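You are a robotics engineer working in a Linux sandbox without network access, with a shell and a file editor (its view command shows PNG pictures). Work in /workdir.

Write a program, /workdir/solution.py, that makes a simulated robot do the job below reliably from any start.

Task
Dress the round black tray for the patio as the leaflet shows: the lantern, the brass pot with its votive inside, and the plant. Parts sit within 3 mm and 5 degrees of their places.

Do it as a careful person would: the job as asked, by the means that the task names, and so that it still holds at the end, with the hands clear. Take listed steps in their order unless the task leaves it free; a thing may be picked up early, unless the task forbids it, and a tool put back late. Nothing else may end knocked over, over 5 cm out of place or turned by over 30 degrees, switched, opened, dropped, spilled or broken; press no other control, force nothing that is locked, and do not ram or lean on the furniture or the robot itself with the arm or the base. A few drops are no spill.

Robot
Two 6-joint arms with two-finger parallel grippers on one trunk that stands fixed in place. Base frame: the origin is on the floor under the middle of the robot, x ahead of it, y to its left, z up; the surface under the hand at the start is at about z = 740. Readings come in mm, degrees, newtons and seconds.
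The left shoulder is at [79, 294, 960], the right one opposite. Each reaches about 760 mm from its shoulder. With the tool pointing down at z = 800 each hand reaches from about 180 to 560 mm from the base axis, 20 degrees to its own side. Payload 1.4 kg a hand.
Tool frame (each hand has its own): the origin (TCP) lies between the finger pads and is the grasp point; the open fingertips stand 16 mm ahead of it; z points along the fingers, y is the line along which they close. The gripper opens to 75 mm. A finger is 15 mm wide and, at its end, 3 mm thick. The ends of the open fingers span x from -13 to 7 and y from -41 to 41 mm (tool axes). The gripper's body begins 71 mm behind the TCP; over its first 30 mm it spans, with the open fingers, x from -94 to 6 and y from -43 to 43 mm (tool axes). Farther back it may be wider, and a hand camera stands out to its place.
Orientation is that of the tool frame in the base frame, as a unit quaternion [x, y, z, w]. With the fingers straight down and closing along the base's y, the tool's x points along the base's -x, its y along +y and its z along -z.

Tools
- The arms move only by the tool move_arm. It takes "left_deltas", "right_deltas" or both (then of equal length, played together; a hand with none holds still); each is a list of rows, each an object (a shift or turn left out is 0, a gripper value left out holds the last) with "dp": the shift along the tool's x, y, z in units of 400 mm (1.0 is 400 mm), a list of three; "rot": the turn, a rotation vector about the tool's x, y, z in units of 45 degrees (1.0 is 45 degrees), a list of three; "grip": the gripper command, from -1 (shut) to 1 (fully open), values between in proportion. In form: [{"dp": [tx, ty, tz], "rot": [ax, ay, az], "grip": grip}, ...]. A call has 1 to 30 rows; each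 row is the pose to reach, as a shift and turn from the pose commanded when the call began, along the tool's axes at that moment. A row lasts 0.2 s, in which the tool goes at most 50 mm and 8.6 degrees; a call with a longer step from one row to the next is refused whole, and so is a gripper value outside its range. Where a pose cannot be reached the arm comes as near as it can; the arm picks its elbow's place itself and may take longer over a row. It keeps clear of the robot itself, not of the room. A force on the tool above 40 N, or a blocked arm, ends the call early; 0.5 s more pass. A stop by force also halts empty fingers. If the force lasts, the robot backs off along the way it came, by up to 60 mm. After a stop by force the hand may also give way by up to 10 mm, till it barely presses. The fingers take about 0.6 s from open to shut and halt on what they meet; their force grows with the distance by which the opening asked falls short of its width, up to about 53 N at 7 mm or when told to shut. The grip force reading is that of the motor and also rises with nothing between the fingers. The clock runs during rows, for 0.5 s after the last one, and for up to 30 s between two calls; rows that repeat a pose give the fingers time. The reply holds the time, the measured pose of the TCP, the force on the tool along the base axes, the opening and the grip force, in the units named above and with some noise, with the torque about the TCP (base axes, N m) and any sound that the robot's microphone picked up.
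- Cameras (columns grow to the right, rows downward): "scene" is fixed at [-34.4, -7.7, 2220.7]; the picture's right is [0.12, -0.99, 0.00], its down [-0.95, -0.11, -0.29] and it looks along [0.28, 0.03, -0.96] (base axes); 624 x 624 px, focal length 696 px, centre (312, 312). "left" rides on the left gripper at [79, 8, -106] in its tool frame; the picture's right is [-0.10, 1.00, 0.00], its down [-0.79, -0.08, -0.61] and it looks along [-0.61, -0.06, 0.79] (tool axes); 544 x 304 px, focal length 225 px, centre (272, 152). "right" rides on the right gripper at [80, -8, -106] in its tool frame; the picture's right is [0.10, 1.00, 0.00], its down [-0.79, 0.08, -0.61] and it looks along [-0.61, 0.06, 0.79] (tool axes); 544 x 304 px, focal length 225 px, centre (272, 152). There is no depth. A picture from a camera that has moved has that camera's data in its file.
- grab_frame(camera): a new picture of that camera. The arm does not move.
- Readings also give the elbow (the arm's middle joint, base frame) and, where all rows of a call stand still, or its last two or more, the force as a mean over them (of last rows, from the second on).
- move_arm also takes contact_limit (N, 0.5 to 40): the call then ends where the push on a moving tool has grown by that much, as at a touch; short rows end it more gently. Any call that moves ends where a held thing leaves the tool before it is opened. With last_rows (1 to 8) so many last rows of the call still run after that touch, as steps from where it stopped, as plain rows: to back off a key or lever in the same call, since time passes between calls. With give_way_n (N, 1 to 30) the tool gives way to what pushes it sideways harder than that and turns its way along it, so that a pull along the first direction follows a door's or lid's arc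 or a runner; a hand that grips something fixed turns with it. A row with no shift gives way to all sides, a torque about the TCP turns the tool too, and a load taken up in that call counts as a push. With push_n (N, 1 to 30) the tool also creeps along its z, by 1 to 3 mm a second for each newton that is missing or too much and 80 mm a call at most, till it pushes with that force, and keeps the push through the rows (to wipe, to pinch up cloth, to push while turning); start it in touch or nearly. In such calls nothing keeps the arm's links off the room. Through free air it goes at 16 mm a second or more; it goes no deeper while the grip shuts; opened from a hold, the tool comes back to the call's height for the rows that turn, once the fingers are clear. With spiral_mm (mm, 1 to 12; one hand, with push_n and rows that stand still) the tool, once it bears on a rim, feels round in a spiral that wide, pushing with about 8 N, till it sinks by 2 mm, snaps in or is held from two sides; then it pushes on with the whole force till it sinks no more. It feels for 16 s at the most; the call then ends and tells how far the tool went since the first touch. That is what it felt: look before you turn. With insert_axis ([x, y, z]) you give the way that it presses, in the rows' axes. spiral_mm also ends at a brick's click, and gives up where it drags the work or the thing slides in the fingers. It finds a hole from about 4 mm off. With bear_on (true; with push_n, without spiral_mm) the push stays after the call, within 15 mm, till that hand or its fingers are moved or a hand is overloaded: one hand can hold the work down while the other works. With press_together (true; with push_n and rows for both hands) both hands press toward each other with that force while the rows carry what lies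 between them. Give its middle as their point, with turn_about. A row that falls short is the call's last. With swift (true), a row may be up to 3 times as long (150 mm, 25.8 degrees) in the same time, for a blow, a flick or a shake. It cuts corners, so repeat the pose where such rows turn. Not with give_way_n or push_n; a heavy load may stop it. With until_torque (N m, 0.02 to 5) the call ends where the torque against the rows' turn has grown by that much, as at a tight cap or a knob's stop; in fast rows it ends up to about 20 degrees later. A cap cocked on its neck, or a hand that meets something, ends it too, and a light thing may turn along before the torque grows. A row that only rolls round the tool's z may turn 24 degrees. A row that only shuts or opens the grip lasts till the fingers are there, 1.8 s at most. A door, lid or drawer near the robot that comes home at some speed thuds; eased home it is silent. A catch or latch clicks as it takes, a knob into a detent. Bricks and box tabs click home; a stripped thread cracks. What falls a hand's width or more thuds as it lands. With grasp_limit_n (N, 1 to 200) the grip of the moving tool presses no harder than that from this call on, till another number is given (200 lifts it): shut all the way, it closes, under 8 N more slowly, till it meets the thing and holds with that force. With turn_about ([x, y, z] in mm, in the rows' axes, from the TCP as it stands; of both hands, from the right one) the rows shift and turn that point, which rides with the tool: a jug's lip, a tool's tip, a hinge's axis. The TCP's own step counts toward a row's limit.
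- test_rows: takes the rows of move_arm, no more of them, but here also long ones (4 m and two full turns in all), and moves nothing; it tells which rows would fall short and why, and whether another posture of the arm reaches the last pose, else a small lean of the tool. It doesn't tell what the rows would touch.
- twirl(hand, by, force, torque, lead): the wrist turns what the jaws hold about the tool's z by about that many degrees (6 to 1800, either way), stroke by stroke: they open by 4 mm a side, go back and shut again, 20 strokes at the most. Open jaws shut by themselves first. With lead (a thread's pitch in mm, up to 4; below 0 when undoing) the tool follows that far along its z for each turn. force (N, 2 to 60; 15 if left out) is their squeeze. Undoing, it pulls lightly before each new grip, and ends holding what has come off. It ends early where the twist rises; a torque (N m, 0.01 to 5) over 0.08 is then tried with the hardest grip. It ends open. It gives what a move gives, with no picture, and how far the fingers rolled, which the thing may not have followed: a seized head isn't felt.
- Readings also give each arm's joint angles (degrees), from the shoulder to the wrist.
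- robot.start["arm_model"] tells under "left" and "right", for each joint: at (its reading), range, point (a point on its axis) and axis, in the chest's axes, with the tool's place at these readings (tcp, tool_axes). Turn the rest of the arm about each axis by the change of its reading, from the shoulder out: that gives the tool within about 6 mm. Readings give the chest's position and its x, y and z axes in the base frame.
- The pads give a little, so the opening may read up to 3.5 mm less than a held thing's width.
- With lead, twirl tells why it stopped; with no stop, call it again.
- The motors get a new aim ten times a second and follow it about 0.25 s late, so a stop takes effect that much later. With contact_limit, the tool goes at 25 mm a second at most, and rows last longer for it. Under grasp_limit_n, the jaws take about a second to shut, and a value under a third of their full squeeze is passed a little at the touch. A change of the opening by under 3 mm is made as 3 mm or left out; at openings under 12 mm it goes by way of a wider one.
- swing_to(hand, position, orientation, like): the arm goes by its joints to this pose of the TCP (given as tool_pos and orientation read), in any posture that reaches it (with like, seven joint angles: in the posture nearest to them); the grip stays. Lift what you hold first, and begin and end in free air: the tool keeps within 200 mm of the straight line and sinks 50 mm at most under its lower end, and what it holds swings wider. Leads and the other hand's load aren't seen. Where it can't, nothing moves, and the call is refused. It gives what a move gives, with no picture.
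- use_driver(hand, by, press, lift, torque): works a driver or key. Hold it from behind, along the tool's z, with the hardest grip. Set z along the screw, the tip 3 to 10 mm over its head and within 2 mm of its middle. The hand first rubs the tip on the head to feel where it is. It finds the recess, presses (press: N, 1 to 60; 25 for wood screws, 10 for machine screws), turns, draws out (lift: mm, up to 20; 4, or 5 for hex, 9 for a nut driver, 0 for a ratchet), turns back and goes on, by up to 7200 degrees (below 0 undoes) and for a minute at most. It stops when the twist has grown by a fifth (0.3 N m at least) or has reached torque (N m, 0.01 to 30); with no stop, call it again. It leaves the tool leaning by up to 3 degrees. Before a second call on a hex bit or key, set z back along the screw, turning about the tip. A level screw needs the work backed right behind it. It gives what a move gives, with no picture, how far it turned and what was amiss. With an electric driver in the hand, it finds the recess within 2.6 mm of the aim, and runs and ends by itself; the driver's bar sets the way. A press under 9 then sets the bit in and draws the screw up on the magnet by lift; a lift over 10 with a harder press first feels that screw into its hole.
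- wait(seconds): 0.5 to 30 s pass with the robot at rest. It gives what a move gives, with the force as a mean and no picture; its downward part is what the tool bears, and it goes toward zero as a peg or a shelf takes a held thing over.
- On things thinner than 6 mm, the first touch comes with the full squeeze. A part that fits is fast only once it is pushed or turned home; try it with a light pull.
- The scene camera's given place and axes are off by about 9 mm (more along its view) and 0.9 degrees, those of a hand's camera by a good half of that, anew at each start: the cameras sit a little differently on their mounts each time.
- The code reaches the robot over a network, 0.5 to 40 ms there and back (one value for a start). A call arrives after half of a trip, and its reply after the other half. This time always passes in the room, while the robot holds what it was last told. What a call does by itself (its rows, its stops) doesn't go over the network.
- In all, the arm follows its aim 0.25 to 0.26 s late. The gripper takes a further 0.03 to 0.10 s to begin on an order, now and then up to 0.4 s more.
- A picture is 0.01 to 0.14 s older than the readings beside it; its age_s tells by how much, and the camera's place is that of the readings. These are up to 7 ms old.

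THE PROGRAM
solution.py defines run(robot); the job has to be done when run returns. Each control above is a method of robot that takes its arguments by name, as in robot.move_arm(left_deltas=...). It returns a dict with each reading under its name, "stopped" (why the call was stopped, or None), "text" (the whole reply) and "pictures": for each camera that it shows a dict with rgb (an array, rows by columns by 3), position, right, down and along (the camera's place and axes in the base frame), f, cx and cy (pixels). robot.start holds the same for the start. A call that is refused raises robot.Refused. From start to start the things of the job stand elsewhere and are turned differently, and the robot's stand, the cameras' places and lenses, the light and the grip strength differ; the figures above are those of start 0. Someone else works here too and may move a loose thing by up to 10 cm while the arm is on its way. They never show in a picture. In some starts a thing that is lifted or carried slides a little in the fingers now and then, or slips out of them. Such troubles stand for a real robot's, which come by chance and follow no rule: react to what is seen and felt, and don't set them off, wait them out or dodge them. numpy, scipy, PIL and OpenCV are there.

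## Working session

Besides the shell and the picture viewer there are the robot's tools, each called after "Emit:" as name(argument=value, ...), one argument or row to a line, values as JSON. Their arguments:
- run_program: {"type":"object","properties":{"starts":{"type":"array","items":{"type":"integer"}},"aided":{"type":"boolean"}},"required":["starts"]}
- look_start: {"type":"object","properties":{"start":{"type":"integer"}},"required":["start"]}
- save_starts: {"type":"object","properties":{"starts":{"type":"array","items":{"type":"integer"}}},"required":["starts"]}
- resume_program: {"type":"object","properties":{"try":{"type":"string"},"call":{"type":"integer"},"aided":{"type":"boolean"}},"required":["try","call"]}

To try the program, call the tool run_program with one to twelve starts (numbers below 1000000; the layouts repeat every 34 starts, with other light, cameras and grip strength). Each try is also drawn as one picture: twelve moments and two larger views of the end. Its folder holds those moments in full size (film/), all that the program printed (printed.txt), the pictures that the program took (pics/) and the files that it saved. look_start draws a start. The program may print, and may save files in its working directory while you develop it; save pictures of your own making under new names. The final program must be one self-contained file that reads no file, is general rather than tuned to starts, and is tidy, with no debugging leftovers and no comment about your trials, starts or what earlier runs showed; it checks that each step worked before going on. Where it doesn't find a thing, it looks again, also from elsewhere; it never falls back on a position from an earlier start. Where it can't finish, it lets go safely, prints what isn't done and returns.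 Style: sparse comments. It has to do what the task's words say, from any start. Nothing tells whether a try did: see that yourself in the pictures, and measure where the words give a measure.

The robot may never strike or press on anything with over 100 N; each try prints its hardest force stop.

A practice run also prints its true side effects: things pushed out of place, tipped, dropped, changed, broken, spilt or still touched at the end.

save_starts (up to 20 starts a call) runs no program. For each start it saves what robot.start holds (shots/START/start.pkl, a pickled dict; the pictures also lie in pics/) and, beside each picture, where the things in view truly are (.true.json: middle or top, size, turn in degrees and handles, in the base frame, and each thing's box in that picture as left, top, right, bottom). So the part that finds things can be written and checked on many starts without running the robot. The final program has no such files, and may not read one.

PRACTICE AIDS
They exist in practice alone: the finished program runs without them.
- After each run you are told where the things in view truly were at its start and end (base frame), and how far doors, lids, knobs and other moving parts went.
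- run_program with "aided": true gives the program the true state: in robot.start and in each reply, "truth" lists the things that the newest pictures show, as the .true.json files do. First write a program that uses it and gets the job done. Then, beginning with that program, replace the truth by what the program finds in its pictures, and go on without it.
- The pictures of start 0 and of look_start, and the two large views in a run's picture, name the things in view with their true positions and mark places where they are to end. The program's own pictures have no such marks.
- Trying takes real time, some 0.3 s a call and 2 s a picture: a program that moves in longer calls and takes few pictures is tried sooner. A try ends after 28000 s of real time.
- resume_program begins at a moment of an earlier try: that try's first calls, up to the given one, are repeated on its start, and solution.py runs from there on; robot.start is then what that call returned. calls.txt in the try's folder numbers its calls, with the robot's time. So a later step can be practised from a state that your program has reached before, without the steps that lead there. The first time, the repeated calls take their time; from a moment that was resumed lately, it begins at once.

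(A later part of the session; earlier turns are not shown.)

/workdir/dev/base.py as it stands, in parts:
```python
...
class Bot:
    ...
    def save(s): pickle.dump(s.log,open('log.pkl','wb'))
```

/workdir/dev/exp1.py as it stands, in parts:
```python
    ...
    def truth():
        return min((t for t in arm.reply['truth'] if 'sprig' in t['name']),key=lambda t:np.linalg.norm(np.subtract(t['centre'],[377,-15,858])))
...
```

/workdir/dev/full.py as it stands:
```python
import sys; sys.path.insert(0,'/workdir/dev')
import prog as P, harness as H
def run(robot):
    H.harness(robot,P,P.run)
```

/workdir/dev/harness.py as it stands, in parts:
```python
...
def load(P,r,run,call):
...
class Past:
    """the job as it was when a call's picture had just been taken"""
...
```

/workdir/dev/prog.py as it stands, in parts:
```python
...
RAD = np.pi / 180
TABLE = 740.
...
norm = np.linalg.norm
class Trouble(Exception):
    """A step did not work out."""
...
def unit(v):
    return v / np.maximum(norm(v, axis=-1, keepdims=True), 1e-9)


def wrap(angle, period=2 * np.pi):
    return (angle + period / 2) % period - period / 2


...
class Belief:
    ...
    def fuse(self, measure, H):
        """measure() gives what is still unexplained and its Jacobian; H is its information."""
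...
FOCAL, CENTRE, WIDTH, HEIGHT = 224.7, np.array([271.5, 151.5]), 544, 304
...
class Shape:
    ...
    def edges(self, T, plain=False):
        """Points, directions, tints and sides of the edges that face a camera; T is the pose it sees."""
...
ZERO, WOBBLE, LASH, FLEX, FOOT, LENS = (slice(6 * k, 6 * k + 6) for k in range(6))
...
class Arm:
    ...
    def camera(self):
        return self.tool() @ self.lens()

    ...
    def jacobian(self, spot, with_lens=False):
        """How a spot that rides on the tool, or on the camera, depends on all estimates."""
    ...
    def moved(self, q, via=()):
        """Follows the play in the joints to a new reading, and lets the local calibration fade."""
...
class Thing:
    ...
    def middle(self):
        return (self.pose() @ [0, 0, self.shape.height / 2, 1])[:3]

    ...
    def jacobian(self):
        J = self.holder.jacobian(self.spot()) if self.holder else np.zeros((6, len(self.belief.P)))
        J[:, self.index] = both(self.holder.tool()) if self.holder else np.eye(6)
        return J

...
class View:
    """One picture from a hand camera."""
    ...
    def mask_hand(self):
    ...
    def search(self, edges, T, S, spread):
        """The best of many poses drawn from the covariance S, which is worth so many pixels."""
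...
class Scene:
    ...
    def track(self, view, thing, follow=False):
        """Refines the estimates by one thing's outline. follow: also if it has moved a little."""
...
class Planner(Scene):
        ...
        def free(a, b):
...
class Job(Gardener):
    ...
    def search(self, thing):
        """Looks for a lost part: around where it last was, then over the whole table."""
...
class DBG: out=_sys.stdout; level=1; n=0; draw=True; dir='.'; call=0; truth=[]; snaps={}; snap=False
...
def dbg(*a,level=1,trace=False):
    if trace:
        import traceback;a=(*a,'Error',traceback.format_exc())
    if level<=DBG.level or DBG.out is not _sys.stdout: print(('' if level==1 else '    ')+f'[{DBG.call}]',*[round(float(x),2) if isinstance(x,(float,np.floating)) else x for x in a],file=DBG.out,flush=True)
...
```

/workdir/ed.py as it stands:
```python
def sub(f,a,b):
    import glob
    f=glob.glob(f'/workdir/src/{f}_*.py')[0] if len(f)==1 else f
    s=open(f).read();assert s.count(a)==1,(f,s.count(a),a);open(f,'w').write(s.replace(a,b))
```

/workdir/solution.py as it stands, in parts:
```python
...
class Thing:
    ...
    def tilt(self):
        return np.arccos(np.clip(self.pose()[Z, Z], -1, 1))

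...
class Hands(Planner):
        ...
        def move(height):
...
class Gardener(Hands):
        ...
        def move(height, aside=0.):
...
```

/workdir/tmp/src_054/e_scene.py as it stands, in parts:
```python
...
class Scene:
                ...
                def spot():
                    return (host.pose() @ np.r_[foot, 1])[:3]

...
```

View /workdir/tmp/sheet.png

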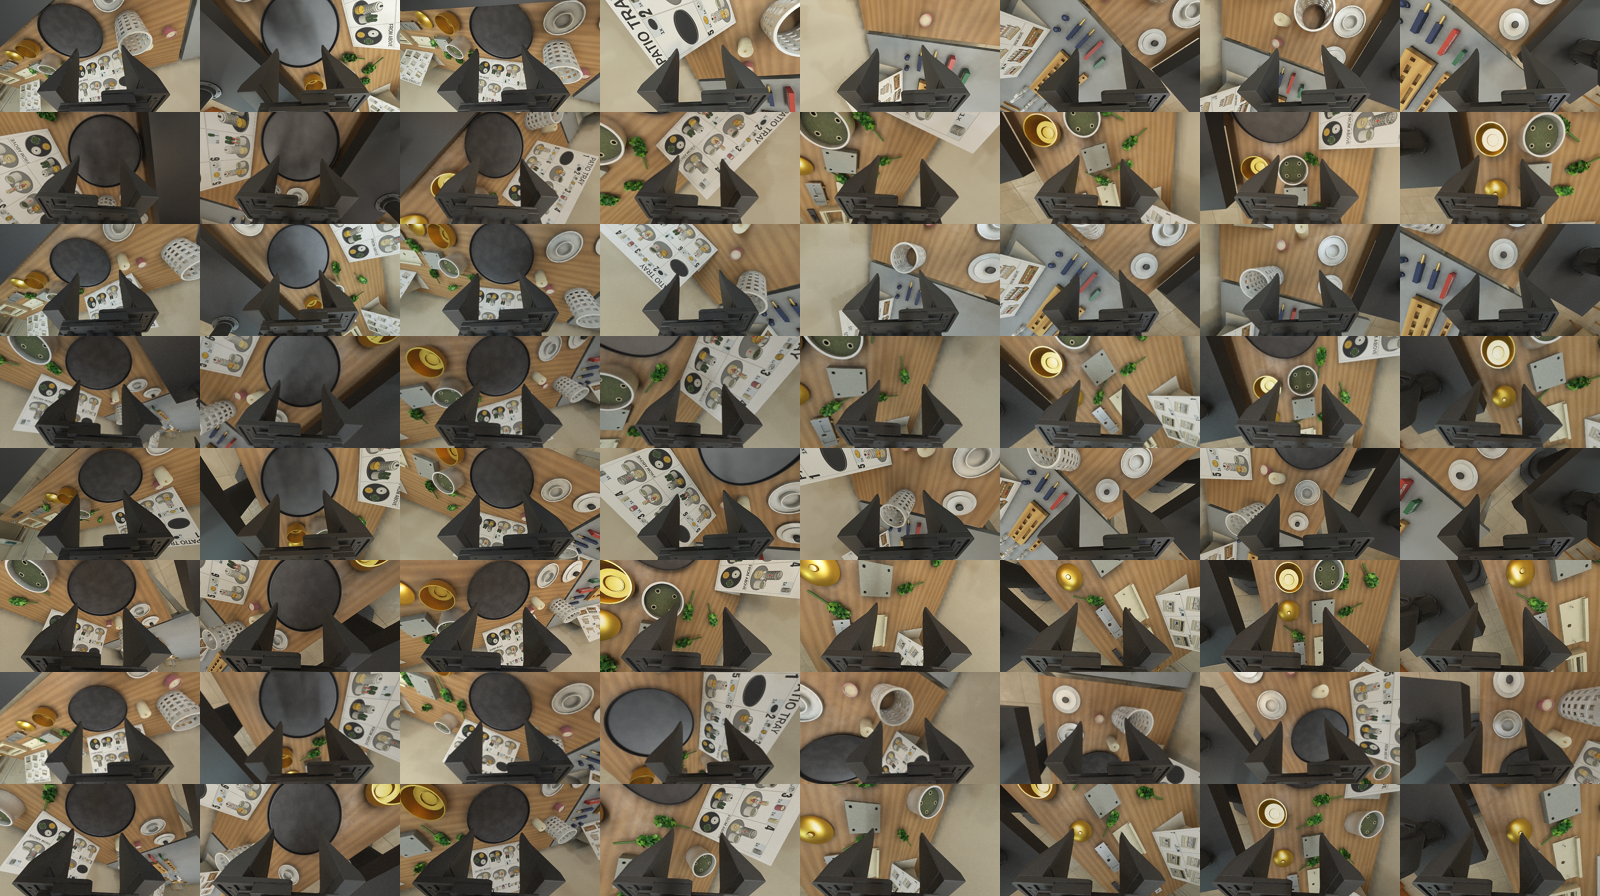

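```bash
cd /workdir && cat > t193.py <<'E'
# straight edges in exploration pictures -> headings in the believed world
import sys,re,glob,pickle,os,numpy as np,cv2
sys.path.insert(0,'dev');import prog as P,harness as H
from prog import *
P.DBG.level=0;P.DBG.draw=False;P.DBG.snap=False
def yaw_err(job,log,c):
    tr={}
    for k in range(c):
        for x in log[k][2].get('truth') or []: tr[x['name']]=x
    A,B=[],[]
    for n,t in job.parts.items():
        m=[x for k,x in tr.items() if k.endswith(n)]
        if t.T is None or not m or n in('leaflet','block') or t.holder: continue
        a=t.middle()[:2];b=min((x['centre'][:2] for x in m),key=lambda b:np.linalg.norm(a-b))
        if np.linalg.norm(a-b)<30: A.append(a);B.append(b)
    A,B=np.array(A),np.array(B,float);w=np.ones(len(A))
    for _ in range(6):
        a,b=A-np.average(A,0,w),B-np.average(B,0,w);y=(w*(b[:,0]*a[:,1]-b[:,1]*a[:,0])).sum()/(w*(b*b).sum(1)).sum()
        res=np.linalg.norm(a-b-y*b[:,::-1]*[-1,1],axis=1);w=1/(1+(res/1.2)**2)
    return np.degrees(y)
if __name__=='__main__':
  D={}
  for d in sorted(glob.glob('runs/0*')):
    run=d[5:]
    if not sys.argv[1]<=run[:3]<=sys.argv[2] or not os.path.exists(d+'/snaps.pkl') or not os.path.exists(d+'/log.pkl'): continue
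    txt=open(d+'/log.txt').read()
    if 'review' not in txt: continue
    p=H.Past(run);c=int(re.search(r'\[(\d+)\] choose planter',txt)[1]);c=max(k for k in p.snaps if k<=c)
    views=[]
    for k in sorted(p.snaps):
        if k>c: break
        j,arm,_=pickle.loads(p.snaps[k]);views.append((k,arm.name,arm.q,arm.lash,arm.width,p.log[k][2]['pictures'][arm.name]['png']))
    job=pickle.loads(p.snaps[c])[0]
    D[run]=(p.snaps[c],yaw_err(job,p.log,c),views)
  pickle.dump(D,open('tmp/edges.pkl','wb'));print(len(D),[len(v[2]) for v in D.values()])
E
python t193.py 049 053
cat > t194.py <<'E'
import sys,pickle,numpy as np,cv2
sys.path.insert(0,'dev');import prog as P,harness as H
from prog import *
import matplotlib;matplotlib.use('Agg');import matplotlib.pyplot as plt
D=pickle.load(open('tmp/edges.pkl','rb'));lsd=cv2.createLineSegmentDetector();rows=[]
for r,(run,(snap,yaw,views)) in enumerate(D.items()):
    job=pickle.loads(snap)[0]
    for k,name,q,lash,width,png in views:
        arm=getattr(job,name);arm.moved(q);arm.lash=lash;arm.width=width;arm.error[WOBBLE]=0
        v=View(cv2.imdecode(png,1),arm);v.mask_hand();cam=arm.camera()
        L=lsd.detect(cv2.cvtColor(v.rgb,cv2.COLOR_RGB2GRAY))[0].reshape(-1,2,2)
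        L=L[norm(L[:,0]-L[:,1],axis=1)>60]
        for e in L:
            rays=np.c_[(e-CENTRE)/FOCAL,[1,1]]@cam[:3,:3].T
            if (rays[:,2]>-.3).any() or not v.free[int(e[:,1].mean()),int(e[:,0].mean())]: continue
            p=cam[:3,3]+rays*((TABLE-cam[2,3])/rays[:,2:]);h=np.degrees(np.arctan2(*(p[1]-p[0])[[1,0]]))
            rows.append((r,k,(h+45)%90-45,yaw,norm(e[0]-e[1]),*p.mean(0)[:2],abs(np.sin(h*RAD))>.7,abs(unit(np.cross(*rays))[2])))
R=np.array(rows);np.save('tmp/edges.npy',R)
E
python t194.py 2>&1 | tail -3; python -c "
import cv2;print(cv2.__version__)"
```

```text
29 [24, 24, 24, 24, 24, 24, 24, 24, 24, 24, 24, 24, 24, 24, 24, 24, 24, 24, 24, 24, 24, 24, 24, 24, 24, 24, 24, 24, 24]
    import matplotlib;matplotlib.use('Agg');import matplotlib.pyplot as plt
    ^^^^^^^^^^^^^^^^^
ModuleNotFoundError: No module named 'matplotlib'
4.12.0
```

```bash
cd /workdir && sed -i '/matplotlib/d' t194.py && time python t194.py && cat > t195.py <<'E'
import numpy as np
np.set_printoptions(precision=2,suppress=True,linewidth=200,sign=' ',floatmode='fixed')
R=np.load('tmp/edges.npy');res=R[:,2]-R[:,3]
for n,m in (('along y',R[:,7]>0),('along x',R[:,7]==0)):
  for lo,hi in (60,90),(90,140),(140,600):
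    k=m&(R[:,4]>lo)&(R[:,4]<=hi)&(R[:,8]<.7);print(n,lo,k.sum(),np.histogram(res[k],np.arange(-1.5,1.51,.15))[0],np.median(res[k&(abs(res)<1)]).round(2))
o=[]
for r in np.unique(R[:,0]):
    k=(R[:,0]==r)&(R[:,8]<.7)&(abs(R[:,2])<2);g=np.arange(-1.5,1.5,.01);w=np.minimum(R[k,4],200)
    s=(w*np.exp(-.5*((g[:,None]-R[k,2])/.25)**2)).sum(1);o.append((R[k,3][0],g[s.argmax()],k.sum()))
o=np.array(o);print(o.T);print('before',o[:,0].mean(),o[:,0].std(),'after',(o[:,0]-o[:,1]).mean(),(o[:,0]-o[:,1]).std())
E
python t195.py
```

```text
along y 60 1120 [   7    5    8    8    5    9   22   51  128  212  191  103   36   12    8    6    1    4    4    8] -0.03
along y 90 799 [   6    6    2    1    2    4   27   48  130  166  144   82   28    5    5    4    1    1    1    7] -0.04
along y 140 532 [   1    2    0    0    3    2    5   30  125  161   98   38   13    3    1    2    2    0    2    1] -0.09
along x 60 1114 [   4    4    2    3    4    7    8   20   69  103  132   76   30   13    9    1    5    3    3    2] 0.01
along x 90 776 [  1   4   2   3   6   5   3  17  60  69  66  58  11   5   1   4   1   1   2   3] -0.01
along x 140 302 [  1   0   1   1   0   1   4  10  31  42  34  12   8   0   2   0   2   0   0   3] -0.07
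[[  0.06  -0.34  -0.33  -0.07  -0.29  -0.01  -0.04   0.35  -0.10  -0.21   0.27   0.06   0.10   0.18  -0.47  -0.05  -0.12   0.19  -0.24   0.02  -0.47   0.11   0.11  -0.12  -0.84  -0.17   0.22   0.27
    0.16]
 [  0.05  -0.49  -0.45  -0.04  -0.28  -0.09   0.09   0.27  -0.15  -0.21   0.19   0.03   0.11  -0.02  -0.45  -0.05  -0.13   0.09  -0.26  -0.12  -0.46  -0.02   0.11  -0.27  -0.83  -0.24   0.11   0.16
    0.12]
 [ 87.00  83.00  79.00 113.00 118.00 100.00 102.00 104.00  74.00 113.00 100.00 134.00 125.00  95.00 105.00 112.00 117.00 123.00 125.00 105.00 120.00 107.00  76.00 121.00 136.00 111.00 107.00  66.00
   88.00]]
before -0.060649273826779086 0.2617906189664345 after 0.05073003651804726 0.07112785766810271
real	0m14.302s
user	0m14.476s
sys	0m0.589s
```

```bash
cd /workdir && python - <<'E'
from ed import sub
sub('d','''    def shows(self, points):
''','''    def skews(self, camera):
        """By how much each long straight edge, taken as level, is turned from the nearest axis of the base; and its length."""
        found = cv2.createLineSegmentDetector().detect(cv2.cvtColor(self.rgb, cv2.COLOR_RGB2GRAY))[0]
        ends = np.reshape([] if found is None else found, (-1, 2, 2))
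        lengths = norm(ends[:, 0] - ends[:, 1], axis=1)
        rays = np.insert((ends - CENTRE) / FOCAL, 2, 1, axis=2) @ camera[:3, :3].T
        normals = unit(np.cross(rays[:, 0], rays[:, 1]))
        column, row = ends.mean(1).astype(int).T
        good = (lengths > 60) & (abs(normals[:, Z]) < .7) & (rays[..., Z] < -.3).all(1) & (self.free[row, column] > 0)
        return np.array([wrap(np.arctan2(normals[:, Y], normals[:, X]), np.pi / 2), lengths])[:, good]

    def shows(self, points):
''')
sub('e','''    def revisit(self, views, thing):
        """Tracks a newly found thing in earlier pictures."""
        for view in views:
            arm = view.arm
            now = arm.q, arm.lash
            arm.moved(view.q)
            arm.lash = view.lash
            self.track(view, thing)
            view.camera = arm.camera()
            arm.moved(now[0])
            arm.lash = now[1]
''','''    @staticmethod
    def replay(views):
        """Goes through earlier pictures, with each one's arm taken to stand as it did then."""
        for view in views:
            arm = view.arm
            now = arm.q, arm.lash
            arm.moved(view.q)
            arm.lash = view.lash
            yield view
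            view.camera = arm.camera()
            arm.moved(now[0])
            arm.lash = now[1]

    def revisit(self, views, thing):
        """Tracks a newly found thing in earlier pictures."""
        for view in self.replay(views):
            self.track(view, thing)

    def square_up(self, views):
        """Corrects the heading of all estimates by the edges of table and stand, which run along the base's axes."""
        edges, J = [], 0
        for view in self.replay(views):
            edges.append(view.skews(view.arm.camera()))
            J += view.arm.jacobian(view.camera[:3, 3], True)[5:] / len(views)
        for arm in self.arms:
            J[:, arm.index[WOBBLE]] = 0
        (skews, lengths), headings = np.hstack(edges), np.arange(-1.5, 1.5, .01) * RAD
        votes = np.exp(-((headings[:, None] - skews) / (.35 * RAD)) ** 2) @ np.minimum(lengths, 200)

        def heading():
            return sum(J[:, arm.index] @ arm.error for arm in self.arms)

        dbg('square up', headings[votes.argmax()] / RAD, votes.max())
        if votes.max() > 1200:
            goal = heading() - headings[votes.argmax()]
            self.belief.fuse(lambda: (goal - heading(), J), np.eye(1) / (.07 * RAD) ** 2)
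''')
sub('i','''            raise Trouble('the leaflet was not found')
''','''            raise Trouble('the leaflet was not found')
        self.square_up(views)
''')
E
grep -n "def wrap" -A3 src/*.py; grep -n "def unit" -A3 src/*.py; python build.py dev; cat > t196.py <<'E'
import sys,pickle,numpy as np,cv2,glob
sys.path.insert(0,'dev');import prog as P,harness as H
from prog import *
from t193 import yaw_err
P.DBG.level=0
D=pickle.load(open('tmp/edges.pkl','rb'));o=[];said=[]
P.dbg=lambda *a,**k:said.append(a)
for run,(snap,yaw,views) in D.items():
    job=pickle.loads(snap)[0];vs=[];log=pickle.load(open(f'runs/{run}/truth.pkl','rb'))
    for n,(k,name,q,lash,width,png) in enumerate(views):
        if n>15 or n in(1,2,9,10): continue
        arm=getattr(job,name);arm.width=width;v=View(cv2.imdecode(png,1),arm);v.mask_hand();v.q,v.lash=q,lash;vs.append(v)
    job.square_up(vs);o.append((yaw,yaw_err(job,log,views[-1][0]),said[-1][2]))
o=np.array(o);print(o.T.round(2));print(o.mean(0),o.std(0))
E
python t196.py
```

```text
src/a_geom.py:102:def wrap(angle, period=2 * np.pi):
src/a_geom.py-103-    return (angle + period / 2) % period - period / 2
src/a_geom.py-104-
src/a_geom.py-105-
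src/a_geom.py:98:def unit(v):
src/a_geom.py-99-    return v / np.maximum(norm(v, axis=-1, keepdims=True), 1e-9)
src/a_geom.py-100-
src/a_geom.py-101-
[[   0.06   -0.34   -0.33   -0.07   -0.29   -0.01   -0.04    0.35   -0.1    -0.21    0.27    0.06    0.1     0.18   -0.47   -0.05   -0.12    0.19   -0.24    0.02   -0.47    0.11    0.11   -0.12   -0.84   -0.17    0.22
     0.27    0.16]
 [   0.04    0.06    0.03   -0.03   -0.06    0.12   -0.13    0.12    0.02   -0.03    0.16    0.06    0.01    0.22   -0.1     0.02   -0.02    0.13   -0.04    0.12   -0.12    0.13    0.02    0.12   -0.2     0.05    0.19
     0.17    0.16]
 [5605.62 5330.46 5272.8  4761.22 6121.52 4963.22 5828.34 5954.03 5295.19 5226.84 5466.48 5931.7  6592.03 5281.1  5847.01 5078.42 6245.54 4350.12 6495.85 5781.76 6257.49 5683.1  5209.28 5566.31 6548.81 6027.04 5464.75
  3822.33 4391.95]]
[  -0.06    0.04 5531.05] [  0.26   0.1  656.72]
```

```bash
cd /workdir && sed -i 's/(.07 \* RAD) \*\* 2)/(.03 * RAD) ** 2)/' src/e_scene.py && python build.py dev && python t196.py | tail -1; cat > t197.py <<'E'
# belief-truth of (part - tray), after taking out the world's yaw
import sys,re,glob,pickle,os,numpy as np,collections
sys.path.insert(0,'dev');import prog as P
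from t193 import yaw_err
np.set_printoptions(precision=2,suppress=True,linewidth=200,sign=' ',floatmode='fixed')
out=collections.defaultdict(list)
for d in sorted(glob.glob('runs/0*')):
    run=d[5:]
    if not sys.argv[1]<=run[:3]<=sys.argv[2] or not os.path.exists(d+'/snaps.pkl') or not os.path.exists(d+'/truth.pkl'): continue
    txt=open(d+'/log.txt').read()
    if 'review' not in txt: continue
    snaps=pickle.load(open(d+'/snaps.pkl','rb'));log=pickle.load(open(d+'/truth.pkl','rb'));keys=sorted(snaps)
    for key in ('placed planter','placed pot ','placed lantern base','placed lantern lid','review'):
        c=int(re.search(r'\[(\d+)\] '+key,txt)[1]);c=min([k for k in keys if k>c]+[keys[-1]])
        try: job=pickle.loads(snaps[c])[0]
        except Exception: break
        tr={}
        for k in range(c):
            for x in log[k][2]['truth'] or []: tr[x['name']]=x
        y=np.radians(yaw_err(job,log,c))
        T=lambda n:np.array([x for k,x in tr.items() if k.endswith(n)][0]['centre'][:2],float)
        for n in 'planter','pot','lantern base':
            if job.parts[n] not in job.placed: continue
            b=(job.parts[n].spot()-job.tray.spot())[:2];t=T({'pot':'brass pot'}.get(n,n))-T('round tray')
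            out[n,key].append(np.r_[t-(b-y*b[::-1]*[-1,1]),b-job.seats[n].offset[:2]])
for k,v in out.items(): v=np.array(v);print(k,len(v),'true-belief',v[:,:2].mean(0),v[:,:2].std(0),'belief-plan',v[:,2:].mean(0),v[:,2:].std(0))
E
python t197.py 040 053
```

```text
[  -0.06    0.06 5531.05] [  0.26   0.09 656.72]Traceback (most recent call last):
  File "/workdir/t197.py", line 14, in <module>
    c=int(re.search(r'\[(\d+)\] '+key,txt)[1]);c=min([k for k in keys if k>c]+[keys[-1]])
          ~~~~~~~~~~~~~~~~~~~~~~~~~~~~~~~~^^^
TypeError: 'NoneType' object is not subscriptable
```

```bash
cd /workdir && sed -i "s/if 'review' not in txt: continue/if 'review' not in txt or 'placed lantern lid' not in txt or 'placed planter' not in txt: continue/" t197.py && python t197.py 040 053
```

```text
('planter', 'placed planter') 52 true-belief [ 0.35 -0.08] [ 0.45  0.44] belief-plan [-0.22 -0.09] [ 0.53  0.53]
('planter', 'placed pot ') 52 true-belief [ 0.17 -0.03] [ 0.55  0.49] belief-plan [ 0.02 -0.22] [ 0.62  0.57]
('pot', 'placed pot ') 52 true-belief [ 0.04  0.13] [ 0.60  0.54] belief-plan [-0.22  0.07] [ 0.46  0.58]
('planter', 'placed lantern base') 52 true-belief [ 0.17  0.07] [ 0.52  0.52] belief-plan [ 0.01 -0.32] [ 0.65  0.62]
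('pot', 'placed lantern base') 51 true-belief [ 0.27  0.36] [ 0.53  0.41] belief-plan [-0.42 -0.14] [ 0.50  0.70]
('lantern base', 'placed lantern base') 52 true-belief [ 0.07  0.30] [ 0.48  0.44] belief-plan [-0.17  0.03] [ 0.47  0.41]
('planter', 'placed lantern lid') 52 true-belief [-0.12  0.21] [ 0.46  0.46] belief-plan [ 0.21 -0.48] [ 0.66  0.64]
('pot', 'placed lantern lid') 52 true-belief [ 0.11  0.27] [ 0.49  0.52] belief-plan [-0.04 -0.05] [ 0.58  0.66]
('lantern base', 'placed lantern lid') 52 true-belief [ 0.02  0.16] [ 0.52  0.49] belief-plan [ 0.04 -0.01] [ 0.52  0.44]
('planter', 'review') 52 true-belief [-0.03  0.06] [ 0.39  0.42] belief-plan [-0.03 -0.28] [ 1.01  0.72]
('pot', 'review') 52 true-belief [ 0.02  0.48] [ 0.47  0.52] belief-plan [ 0.07 -0.22] [ 0.73  0.74]
('lantern base', 'review') 52 true-belief [-0.15  0.34] [ 0.49  0.42] belief-plan [ 0.20 -0.26] [ 0.57  0.41]
```

```bash
cd /workdir && sed -i 's/(.03 \* RAD) \*\* 2)/(.05 * RAD) ** 2)/' src/e_scene.py && python - <<'E'
from ed import sub
sub('g','''root=None, leeway=1.):''','''root=None, leeway=.6):''')
sub('g','''leeway + .3 * bool(depth)''','''leeway + .7 * bool(depth)''')
sub('g','''            beside, above = move(-1.5)
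            if above > 1.5 and beside < seat.leeway:
                beside, above = move(-3)
            if beside < seat.leeway + .1 * attempt and above < 3 and thing.tilt() < 3 * RAD:
''','''            beside, above = move(-1.5)
            leeway = seat.leeway + attempt * (.1 if seat.depth else .15)
            if above > 1.5 and beside < leeway:
                beside, above = move(-3)
            if beside < leeway and above < 3 and thing.tilt() < 3 * RAD:
''')
sub('i','''norm(off[:2]) < seat.leeway + .3 + .2 * self.setbacks''','''norm(off[:2]) < (1.6 if seat.depth else 1.2) + .2 * self.setbacks''')
E
grep -n "leeway" src/*.py | cut -c1-170; python build.py dev; rm -rf tmp/src_055; cp -r src tmp/src_055; df -h /workdir | tail -1
```

```text
src/g_hands.py:64:    def __init__(self, host, offset, depth=0., clear=0., root=None, leeway=.6):
src/g_hands.py:66:        self.root, self.leeway = root or self, leeway + .7 * bool(depth)
src/g_hands.py:260:        if arm.held is self.planter and seat.leeway < 5:
src/g_hands.py:329:            leeway = seat.leeway + attempt * (.1 if seat.depth else .15)
src/g_hands.py:330:            if above > 1.5 and beside < leeway:
src/g_hands.py:332:            if beside < leeway and above < 3 and thing.tilt() < 3 * RAD:
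src/g_hands.py:368:            seat = Seat(self.tray, spot - self.tray.spot(), leeway=10)
/dev/vda        252G   34G   48G  42% /
```

Emit:
run_program(
  starts=[473,479,481,467,482,490,486,480,492,471],
  aided=true,
)

```text
start 473: the program ran to its end; ended at 1382 s after 771 calls; force stops 0; side effects: none; picture: runs/055_start473/film.png
truly, at the start (base frame, mm): round tray middle [395.0, 145.0, 750.0], turned -90.0 degrees; lantern base middle [292.0, 409.0, 754.0], turned -97.0 degrees; battery candle middle [462.0, 368.0, 785.0], turned -27.0 degrees; lattice sleeve middle [519.0, 515.0, 815.0], turned -180.0 degrees; lantern lid middle [314.0, 568.0, 761.0], turned 97.0 degrees; brass pot middle [303.0, -122.0, 771.0], turned -87.0 degrees; scented votive middle [548.0, 399.0, 762.0], turned 31.0 degrees; pot lid middle [304.0, -293.0, 762.0], turned 92.0 degrees; round planter middle [453.0, -120.0, 789.0], turned -83.0 degrees; boxwood sprig middle [598.0, -325.0, 763.0], turned -4.0 degrees; boxwood sprig middle [636.0, -223.0, 763.0], turned -135.0 degrees; boxwood sprig middle [686.0, -138.0, 762.0], turned -162.0 degrees; boxwood sprig middle [552.0, -445.0, 763.0], turned 10.0 degrees; face panel middle [330.0, -520.0, 756.0], turned -90.0 degrees; panel rest middle [330.0, -520.0, 746.0], turned -90.0 degrees; letterbox hatch middle [470.0, -520.0, 753.0], turned -90.0 degrees
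truly, at the end (base frame, mm): round tray middle [395.0, 145.0, 750.0], turned -90.0 degrees; lantern base middle [463.0, 193.0, 759.0], turned -117.0 degrees; lattice sleeve middle [463.0, 193.0, 827.0], turned 143.0 degrees; lantern lid middle [463.0, 194.0, 916.0], turned 37.0 degrees; brass pot middle [318.0, 182.0, 776.0], turned -46.0 degrees; pot lid middle [317.0, 181.0, 822.0], turned 122.0 degrees; round planter middle [402.0, 61.0, 794.0], turned -90.0 degrees; boxwood sprig middle [427.0, 86.0, 858.0], turned 126.0 degrees; boxwood sprig middle [426.0, 36.0, 858.0], turned -122.0 degrees; boxwood sprig middle [379.0, 87.0, 858.0], turned 126.0 degrees; boxwood sprig middle [378.0, 37.0, 858.0], turned -125.0 degrees; face panel middle [330.0, -520.0, 756.0], turned -90.0 degrees; panel rest middle [330.0, -520.0, 746.0], turned -90.0 degrees; letterbox hatch middle [470.0, -520.0, 753.0], turned -90.0 degrees; time plate middle [370.0, 795.0, 758.0], turned -90.0 degrees
The tray is dressed.

start 479: the program ran to its end; ended at 1225 s after 684 calls; force stops 0; side effects: none; picture: runs/055_start479/film.png
truly, at the start (base frame, mm): round tray middle [431.0, 102.0, 750.0], turned -91.0 degrees; lantern base middle [422.0, 347.0, 754.0], turned -91.0 degrees; battery candle middle [538.0, 385.0, 785.0], turned -35.0 degrees; lattice sleeve middle [488.0, 507.0, 815.0], turned -89.0 degrees; lantern lid middle [315.0, 521.0, 761.0], turned -94.0 degrees; brass pot middle [326.0, -154.0, 771.0], turned -113.0 degrees; scented votive middle [649.0, 435.0, 762.0], turned 28.0 degrees; pot lid middle [312.0, -298.0, 762.0], turned -82.0 degrees; round planter middle [493.0, -150.0, 789.0], turned 109.0 degrees; boxwood sprig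 middle [773.0, -304.0, 763.0], turned 23.0 degrees; boxwood sprig middle [671.0, -106.0, 765.0], turned 164.0 degrees; boxwood sprig middle [468.0, -412.0, 762.0], turned -97.0 degrees; boxwood sprig middle [327.0, -405.0, 762.0], turned -15.0 degrees; face panel middle [380.0, -570.0, 756.0], turned -90.0 degrees; panel rest middle [380.0, -570.0, 746.0], turned -90.0 degrees; sprig block middle [510.0, -310.0, 760.0], turned -90.0 degrees
truly, at the end (base frame, mm): round tray middle [431.0, 102.0, 750.0], turned -91.0 degrees; lantern base middle [501.0, 151.0, 759.0], turned -121.0 degrees; lattice sleeve middle [502.0, 151.0, 827.0], turned -132.0 degrees; lantern lid middle [501.0, 151.0, 916.0], turned -154.0 degrees; brass pot middle [355.0, 139.0, 776.0], turned -77.0 degrees; pot lid middle [354.0, 138.0, 822.0], turned -42.0 degrees; round planter middle [439.0, 17.0, 794.0], turned 90.0 degrees; boxwood sprig middle [415.0, -7.0, 858.0], turned -20.0 degrees; boxwood sprig middle [415.0, 42.0, 858.0], turned -168.0 degrees; boxwood sprig middle [465.0, -6.0, 858.0], turned 149.0 degrees; boxwood sprig middle [464.0, 42.0, 858.0], turned 92.0 degrees; face panel middle [380.0, -570.0, 756.0], turned -90.0 degrees; panel rest middle [380.0, -570.0, 746.0], turned -90.0 degrees
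The tray is dressed.

start 481: the program ran to its end; ended at 1433 s after 793 calls; force stops 0; side effects: none; picture: runs/055_start481/film.png
truly, at the start (base frame, mm): round tray middle [433.0, 90.0, 750.0], turned -90.0 degrees; lantern base middle [356.0, 339.0, 754.0], turned -94.0 degrees; battery candle middle [496.0, 315.0, 785.0], turned -86.0 degrees; lattice sleeve middle [577.0, 528.0, 815.0], turned 129.0 degrees; lantern lid middle [351.0, 501.0, 761.0], turned -75.0 degrees; brass pot middle [367.0, -156.0, 771.0], turned 106.0 degrees; scented votive middle [565.0, 300.0, 762.0], turned 104.0 degrees; pot lid middle [349.0, -294.0, 762.0], turned -90.0 degrees; round planter middle [505.0, -160.0, 789.0], turned -90.0 degrees; boxwood sprig middle [743.0, -167.0, 762.0], turned 40.0 degrees; boxwood sprig middle [664.0, -319.0, 762.0], turned -68.0 degrees; boxwood sprig middle [361.0, -408.0, 762.0], turned 43.0 degrees; boxwood sprig middle [612.0, -155.0, 762.0], turned 4.0 degrees; face panel middle [380.0, -570.0, 756.0], turned -90.0 degrees; panel rest middle [380.0, -570.0, 746.0], turned -90.0 degrees; sprig block middle [510.0, -310.0, 760.0], turned -90.0 degrees
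truly, at the end (base frame, mm): round tray middle [433.0, 90.0, 750.0], turned -90.0 degrees; lantern base middle [503.0, 139.0, 759.0], turned -124.0 degrees; lattice sleeve middle [502.0, 140.0, 827.0], turned 93.0 degrees; lantern lid middle [502.0, 139.0, 916.0], turned -125.0 degrees; brass pot middle [357.0, 127.0, 776.0], turned 138.0 degrees; pot lid middle [356.0, 126.0, 822.0], turned -40.0 degrees; round planter middle [442.0, 5.0, 794.0], turned -90.0 degrees; boxwood sprig middle [418.0, -20.0, 858.0], turned 44.0 degrees; boxwood sprig middle [418.0, 30.0, 858.0], turned 92.0 degrees; boxwood sprig middle [467.0, -19.0, 858.0], turned 143.0 degrees; boxwood sprig middle [467.0, 30.0, 858.0], turned 113.0 degrees; face panel middle [380.0, -570.0, 756.0], turned -90.0 degrees; panel rest middle [380.0, -570.0, 746.0], turned -90.0 degrees
The tray is dressed.

start 467: the program ran to its end; ended at 1545 s after 829 calls; force stops 0; side effects: none; picture: runs/055_start467/film.png
truly, at the start (base frame, mm): round tray middle [324.0, -47.0, 750.0], turned -88.0 degrees; lantern base middle [245.0, 200.0, 754.0], turned -90.0 degrees; battery candle middle [499.0, 273.0, 785.0], turned 74.0 degrees; lattice sleeve middle [385.0, 223.0, 815.0], turned 11.0 degrees; lantern lid middle [238.0, 359.0, 761.0], turned -81.0 degrees; brass pot middle [250.0, -309.0, 771.0], turned 163.0 degrees; scented votive middle [509.0, 378.0, 762.0], turned -113.0 degrees; pot lid middle [244.0, -523.0, 762.0], turned -31.0 degrees; round planter middle [398.0, -311.0, 789.0], turned -91.0 degrees; boxwood sprig middle [509.0, -538.0, 762.0], turned 91.0 degrees; boxwood sprig middle [601.0, -423.0, 762.0], turned -64.0 degrees; boxwood sprig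 middle [389.0, -559.0, 762.0], turned 44.0 degrees; boxwood sprig middle [507.0, -294.0, 762.0], turned -129.0 degrees; sprig block middle [410.0, -460.0, 760.0], turned -90.0 degrees; face panel middle [280.0, -720.0, 756.0], turned -90.0 degrees; panel rest middle [280.0, -720.0, 746.0], turned -90.0 degrees
truly, at the end (base frame, mm): round tray middle [324.0, -47.0, 750.0], turned -88.0 degrees; lantern base middle [395.0, 2.0, 759.0], turned -49.0 degrees; battery candle middle [394.0, 1.0, 797.0], turned 95.0 degrees; lattice sleeve middle [394.0, 2.0, 827.0], turned -16.0 degrees; lantern lid middle [395.0, 3.0, 916.0], turned 180.0 degrees; brass pot middle [248.0, -10.0, 776.0], turned -176.0 degrees; pot lid middle [248.0, -10.0, 822.0], turned 89.0 degrees; round planter middle [333.0, -133.0, 794.0], turned -90.0 degrees; boxwood sprig middle [359.0, -107.0, 858.0], turned 117.0 degrees; boxwood sprig middle [309.0, -108.0, 858.0], turned 144.0 degrees; boxwood sprig middle [309.0, -157.0, 858.0], turned 95.0 degrees; boxwood sprig middle [360.0, -156.0, 858.0], turned 177.0 degrees; face panel middle [280.0, -720.0, 756.0], turned -90.0 degrees; panel rest middle [280.0, -720.0, 746.0], turned -90.0 degrees; sprig block middle [410.0, -460.0, 760.0], turned -90.0 degrees
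The tray is dressed.

start 482: the program ran to its end; ended at 1345 s after 772 calls; force stops 0; side effects: none; picture: runs/055_start482/film.png
truly, at the start (base frame, mm): round tray middle [351.0, 7.0, 750.0], turned -88.0 degrees; lantern base middle [275.0, 256.0, 754.0], turned -92.0 degrees; battery candle middle [359.0, 456.0, 785.0], turned -98.0 degrees; lattice sleeve middle [425.0, 356.0, 815.0], turned -91.0 degrees; lantern lid middle [219.0, 402.0, 761.0], turned -99.0 degrees; brass pot middle [215.0, -257.0, 771.0], turned -107.0 degrees; scented votive middle [541.0, 225.0, 762.0], turned -168.0 degrees; pot lid middle [253.0, -406.0, 762.0], turned -93.0 degrees; round planter middle [416.0, -257.0, 789.0], turned -30.0 degrees; boxwood sprig middle [300.0, -510.0, 762.0], turned 46.0 degrees; boxwood sprig middle [518.0, -344.0, 763.0], turned 51.0 degrees; boxwood sprig middle [230.0, -521.0, 762.0], turned -149.0 degrees; boxwood sprig middle [570.0, -478.0, 762.0], turned 104.0 degrees; sprig block middle [410.0, -410.0, 760.0], turned -90.0 degrees; day plate middle [385.0, 620.0, 758.0], turned -90.0 degrees; time plate middle [320.0, 645.0, 758.0], turned -90.0 degrees
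truly, at the end (base frame, mm): round tray middle [351.0, 7.0, 750.0], turned -88.0 degrees; lantern base middle [422.0, 55.0, 759.0], turned -92.0 degrees; lattice sleeve middle [421.0, 56.0, 827.0], turned -133.0 degrees; lantern lid middle [422.0, 54.0, 916.0], turned 91.0 degrees; brass pot middle [275.0, 42.0, 776.0], turned -94.0 degrees; pot lid middle [274.0, 41.0, 822.0], turned 17.0 degrees; round planter middle [359.0, -77.0, 794.0], turned 0.0 degrees; boxwood sprig middle [384.0, -102.0, 858.0], turned 177.0 degrees; boxwood sprig middle [335.0, -52.0, 858.0], turned 66.0 degrees; boxwood sprig middle [335.0, -100.0, 858.0], turned 115.0 degrees; boxwood sprig middle [384.0, -53.0, 858.0], turned 135.0 degrees; face panel middle [272.0, -687.0, 756.0], turned -91.0 degrees; time plate middle [320.0, 645.0, 758.0], turned -90.0 degrees; panel rest middle [272.0, -687.0, 746.0], turned -91.0 degrees; day plate middle [385.0, 620.0, 758.0], turned -90.0 degrees; sprig block middle [410.0, -410.0, 760.0], turned -90.0 degrees
The tray is dressed.

start 490: the program ran to its end; ended at 1326 s after 723 calls; force stops 0; side effects: none; picture: runs/055_start490/film.png
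truly, at the start (base frame, mm): round tray middle [414.0, 1.0, 750.0], turned -2.0 degrees; lantern base middle [285.0, 253.0, 754.0], turned -88.0 degrees; battery candle middle [407.0, 310.0, 785.0], turned 28.0 degrees; lattice sleeve middle [619.0, 394.0, 815.0], turned -24.0 degrees; lantern lid middle [255.0, 411.0, 761.0], turned -89.0 degrees; brass pot middle [310.0, -253.0, 771.0], turned -82.0 degrees; scented votive middle [453.0, 223.0, 762.0], turned 149.0 degrees; pot lid middle [293.0, -404.0, 762.0], turned -95.0 degrees; round planter middle [463.0, -254.0, 789.0], turned -96.0 degrees; boxwood sprig middle [356.0, -513.0, 762.0], turned 91.0 degrees; boxwood sprig middle [703.0, -391.0, 763.0], turned 60.0 degrees; boxwood sprig middle [749.0, -157.0, 763.0], turned 152.0 degrees; boxwood sprig middle [734.0, -255.0, 762.0], turned -29.0 degrees; sprig block middle [431.0, -399.0, 760.0], turned -96.0 degrees; face panel middle [330.0, -670.0, 756.0], turned -90.0 degrees; panel rest middle [330.0, -670.0, 746.0], turned -90.0 degrees
truly, at the end (base frame, mm): round tray middle [414.0, 1.0, 750.0], turned -2.0 degrees; lantern base middle [484.0, 49.0, 759.0], turned -78.0 degrees; lattice sleeve middle [485.0, 49.0, 827.0], turned -63.0 degrees; lantern lid middle [483.0, 49.0, 916.0], turned -179.0 degrees; brass pot middle [336.0, 37.0, 776.0], turned -54.0 degrees; pot lid middle [336.0, 36.0, 822.0], turned -15.0 degrees; round planter middle [422.0, -84.0, 794.0], turned -90.0 degrees; boxwood sprig middle [446.0, -59.0, 858.0], turned 144.0 degrees; boxwood sprig middle [447.0, -108.0, 858.0], turned -36.0 degrees; boxwood sprig middle [398.0, -108.0, 858.0], turned -94.0 degrees; boxwood sprig middle [399.0, -60.0, 858.0], turned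 63.0 degrees; face panel middle [330.0, -670.0, 756.0], turned -90.0 degrees; panel rest middle [330.0, -670.0, 746.0], turned -90.0 degrees; time plate middle [370.0, 645.0, 758.0], turned -90.0 degrees; sprig block middle [431.0, -399.0, 760.0], turned -96.0 degrees; day plate middle [435.0, 620.0, 758.0], turned -90.0 degrees
The tray is dressed.

start 486: the program ran to its end; ended at 1406 s after 780 calls; force stops 0; side effects: none; picture: runs/055_start486/film.png
truly, at the start (base frame, mm): round tray middle [464.0, -11.0, 750.0], turned -89.0 degrees; lantern base middle [399.0, 237.0, 754.0], turned 2.0 degrees; battery candle middle [571.0, 282.0, 785.0], turned 38.0 degrees; lattice sleeve middle [503.0, 423.0, 815.0], turned 55.0 degrees; lantern lid middle [336.0, 417.0, 761.0], turned -6.0 degrees; brass pot middle [307.0, -270.0, 771.0], turned -93.0 degrees; scented votive middle [579.0, 199.0, 762.0], turned -105.0 degrees; pot lid middle [363.0, -401.0, 762.0], turned -88.0 degrees; round planter middle [478.0, -264.0, 789.0], turned -91.0 degrees; boxwood sprig middle [765.0, -230.0, 762.0], turned 105.0 degrees; boxwood sprig middle [649.0, -483.0, 762.0], turned 104.0 degrees; boxwood sprig middle [637.0, -265.0, 762.0], turned -155.0 degrees; boxwood sprig middle [375.0, -508.0, 762.0], turned -63.0 degrees; face panel middle [380.0, -670.0, 756.0], turned -90.0 degrees; panel rest middle [380.0, -670.0, 746.0], turned -90.0 degrees; sprig block middle [510.0, -410.0, 760.0], turned -90.0 degrees
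truly, at the end (base frame, mm): round tray middle [464.0, -11.0, 750.0], turned -89.0 degrees; lantern base middle [534.0, 37.0, 759.0], turned 33.0 degrees; battery candle middle [534.0, 37.0, 797.0], turned 11.0 degrees; lattice sleeve middle [535.0, 37.0, 827.0], turned -2.0 degrees; lantern lid middle [535.0, 38.0, 916.0], turned -56.0 degrees; brass pot middle [387.0, 24.0, 776.0], turned -59.0 degrees; pot lid middle [387.0, 24.0, 822.0], turned -28.0 degrees; round planter middle [472.0, -95.0, 794.0], turned -90.0 degrees; boxwood sprig middle [448.0, -120.0, 858.0], turned 154.0 degrees; boxwood sprig middle [449.0, -70.0, 858.0], turned 127.0 degrees; boxwood sprig middle [497.0, -70.0, 858.0], turned 132.0 degrees; boxwood sprig middle [496.0, -119.0, 858.0], turned 144.0 degrees; face panel middle [380.0, -670.0, 756.0], turned -90.0 degrees; panel rest middle [380.0, -670.0, 746.0], turned -90.0 degrees; time plate middle [420.0, 645.0, 758.0], turned -90.0 degrees
The tray is dressed.

start 480: the program ran to its end; ended at 1689 s after 942 calls; force stops 0; side effects: none; picture: runs/055_start480/film.png
truly, at the start (base frame, mm): round tray middle [474.0, -41.0, 750.0], turned -95.0 degrees; lantern base middle [351.0, 216.0, 754.0], turned 90.0 degrees; battery candle middle [460.0, 206.0, 785.0], turned 110.0 degrees; lattice sleeve middle [662.0, 261.0, 815.0], turned -117.0 degrees; lantern lid middle [365.0, 397.0, 761.0], turned -104.0 degrees; brass pot middle [301.0, -309.0, 771.0], turned -88.0 degrees; scented votive middle [491.0, 280.0, 762.0], turned 133.0 degrees; pot lid middle [332.0, -474.0, 762.0], turned 18.0 degrees; round planter middle [490.0, -305.0, 789.0], turned -87.0 degrees; boxwood sprig middle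 [515.0, -485.0, 803.0], turned -47.0 degrees; boxwood sprig middle [632.0, -304.0, 762.0], turned -153.0 degrees; boxwood sprig middle [690.0, -458.0, 763.0], turned 174.0 degrees; boxwood sprig middle [628.0, -519.0, 763.0], turned -17.0 degrees; face panel middle [380.0, -720.0, 756.0], turned -90.0 degrees; sprig block middle [507.0, -465.0, 760.0], turned -86.0 degrees; panel rest middle [380.0, -720.0, 746.0], turned -90.0 degrees
truly, at the end (base frame, mm): round tray middle [474.0, -41.0, 750.0], turned -95.0 degrees; lantern base middle [544.0, 7.0, 759.0], turned 80.0 degrees; lattice sleeve middle [544.0, 7.0, 827.0], turned -147.0 degrees; lantern lid middle [544.0, 6.0, 916.0], turned -143.0 degrees; brass pot middle [398.0, -7.0, 776.0], turned -38.0 degrees; pot lid middle [397.0, -7.0, 822.0], turned 88.0 degrees; round planter middle [481.0, -126.0, 794.0], turned -90.0 degrees; boxwood sprig middle [505.0, -150.0, 858.0], turned 69.0 degrees; boxwood sprig middle [506.0, -102.0, 858.0], turned 120.0 degrees; boxwood sprig middle [456.0, -150.0, 858.0], turned 177.0 degrees; boxwood sprig middle [454.0, -101.0, 858.0], turned -4.0 degrees; time plate middle [420.0, 595.0, 758.0], turned -90.0 degrees; face panel middle [380.0, -720.0, 756.0], turned -90.0 degrees; panel rest middle [380.0, -720.0, 746.0], turned -90.0 degrees; day plate middle [485.0, 570.0, 758.0], turned -90.0 degrees
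The tray is dressed.

start 492: the program ran to its end; ended at 1592 s after 876 calls; force stops 0; side effects: none; picture: runs/055_start492/film.png
truly, at the start (base frame, mm): round tray middle [445.0, 45.0, 750.0], turned -90.0 degrees; lantern base middle [358.0, 300.0, 754.0], turned -80.0 degrees; battery candle middle [493.0, 255.0, 785.0], turned -51.0 degrees; lattice sleeve middle [643.0, 415.0, 815.0], turned -31.0 degrees; lantern lid middle [336.0, 447.0, 761.0], turned -7.0 degrees; brass pot middle [331.0, -191.0, 771.0], turned -92.0 degrees; scented votive middle [490.0, 343.0, 762.0], turned -117.0 degrees; pot lid middle [340.0, -366.0, 762.0], turned -3.0 degrees; round planter middle [499.0, -215.0, 789.0], turned -96.0 degrees; boxwood sprig middle [525.0, -385.0, 803.0], turned -29.0 degrees; boxwood sprig middle [653.0, -201.0, 762.0], turned -143.0 degrees; boxwood sprig middle [629.0, -466.0, 762.0], turned -89.0 degrees; boxwood sprig middle [649.0, -318.0, 762.0], turned 53.0 degrees; face panel middle [380.0, -620.0, 756.0], turned -90.0 degrees; panel rest middle [380.0, -620.0, 746.0], turned -90.0 degrees; sprig block middle [510.0, -360.0, 760.0], turned -90.0 degrees
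truly, at the end (base frame, mm): round tray middle [445.0, 45.0, 750.0], turned -90.0 degrees; lantern base middle [515.0, 93.0, 759.0], turned -104.0 degrees; lattice sleeve middle [514.0, 94.0, 827.0], turned -38.0 degrees; lantern lid middle [514.0, 94.0, 916.0], turned -57.0 degrees; brass pot middle [367.0, 81.0, 776.0], turned -69.0 degrees; pot lid middle [367.0, 81.0, 822.0], turned 57.0 degrees; round planter middle [453.0, -39.0, 794.0], turned -90.0 degrees; boxwood sprig middle [478.0, -63.0, 858.0], turned -55.0 degrees; boxwood sprig middle [478.0, -14.0, 858.0], turned 144.0 degrees; boxwood sprig middle [429.0, -63.0, 858.0], turned 155.0 degrees; boxwood sprig middle [430.0, -13.0, 858.0], turned 126.0 degrees; face panel middle [380.0, -620.0, 756.0], turned -90.0 degrees; panel rest middle [380.0, -620.0, 746.0], turned -90.0 degrees; time plate middle [420.0, 695.0, 758.0], turned -90.0 degrees
The tray is dressed.

start 471: the program ran to its end; ended at 1178 s after 649 calls; force stops 0; side effects: none; picture: runs/055_start471/film.png
truly, at the start (base frame, mm): round tray middle [324.0, -9.0, 750.0], turned -92.0 degrees; lantern base middle [224.0, 245.0, 754.0], turned 180.0 degrees; battery candle middle [335.0, 305.0, 785.0], turned -86.0 degrees; lattice sleeve middle [498.0, 380.0, 815.0], turned 58.0 degrees; lantern lid middle [216.0, 413.0, 761.0], turned -12.0 degrees; brass pot middle [228.0, -260.0, 771.0], turned -86.0 degrees; scented votive middle [519.0, 199.0, 762.0], turned 165.0 degrees; pot lid middle [244.0, -399.0, 762.0], turned -88.0 degrees; round planter middle [382.0, -265.0, 789.0], turned -87.0 degrees; boxwood sprig middle [269.0, -519.0, 762.0], turned -110.0 degrees; boxwood sprig middle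 [524.0, -413.0, 762.0], turned 158.0 degrees; boxwood sprig middle [493.0, -207.0, 762.0], turned -174.0 degrees; boxwood sprig middle [450.0, -450.0, 815.0], turned -90.0 degrees; sprig block middle [410.0, -410.0, 760.0], turned -90.0 degrees; tray leaflet middle [698.0, 6.0, 873.0], turned -94.0 degrees
truly, at the end (base frame, mm): round tray middle [324.0, -9.0, 750.0], turned -92.0 degrees; lantern base middle [394.0, 39.0, 759.0], turned -110.0 degrees; lattice sleeve middle [395.0, 39.0, 827.0], turned 2.0 degrees; lantern lid middle [394.0, 40.0, 916.0], turned 8.0 degrees; brass pot middle [248.0, 26.0, 776.0], turned -66.0 degrees; pot lid middle [248.0, 25.0, 822.0], turned 64.0 degrees; round planter middle [332.0, -94.0, 794.0], turned -90.0 degrees; boxwood sprig middle [309.0, -69.0, 858.0], turned 126.0 degrees; boxwood sprig middle [358.0, -69.0, 858.0], turned 147.0 degrees; boxwood sprig middle [358.0, -118.0, 858.0], turned 157.0 degrees; boxwood sprig middle [306.0, -118.0, 858.0], turned -33.0 degrees; face panel middle [280.0, -670.0, 756.0], turned -90.0 degrees; time plate middle [320.0, 645.0, 758.0], turned -90.0 degrees; panel rest middle [280.0, -670.0, 746.0], turned -90.0 degrees; day plate middle [385.0, 620.0, 758.0], turned -90.0 degrees; sprig block middle [410.0, -410.0, 760.0], turned -90.0 degrees
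The tray is dressed.
```

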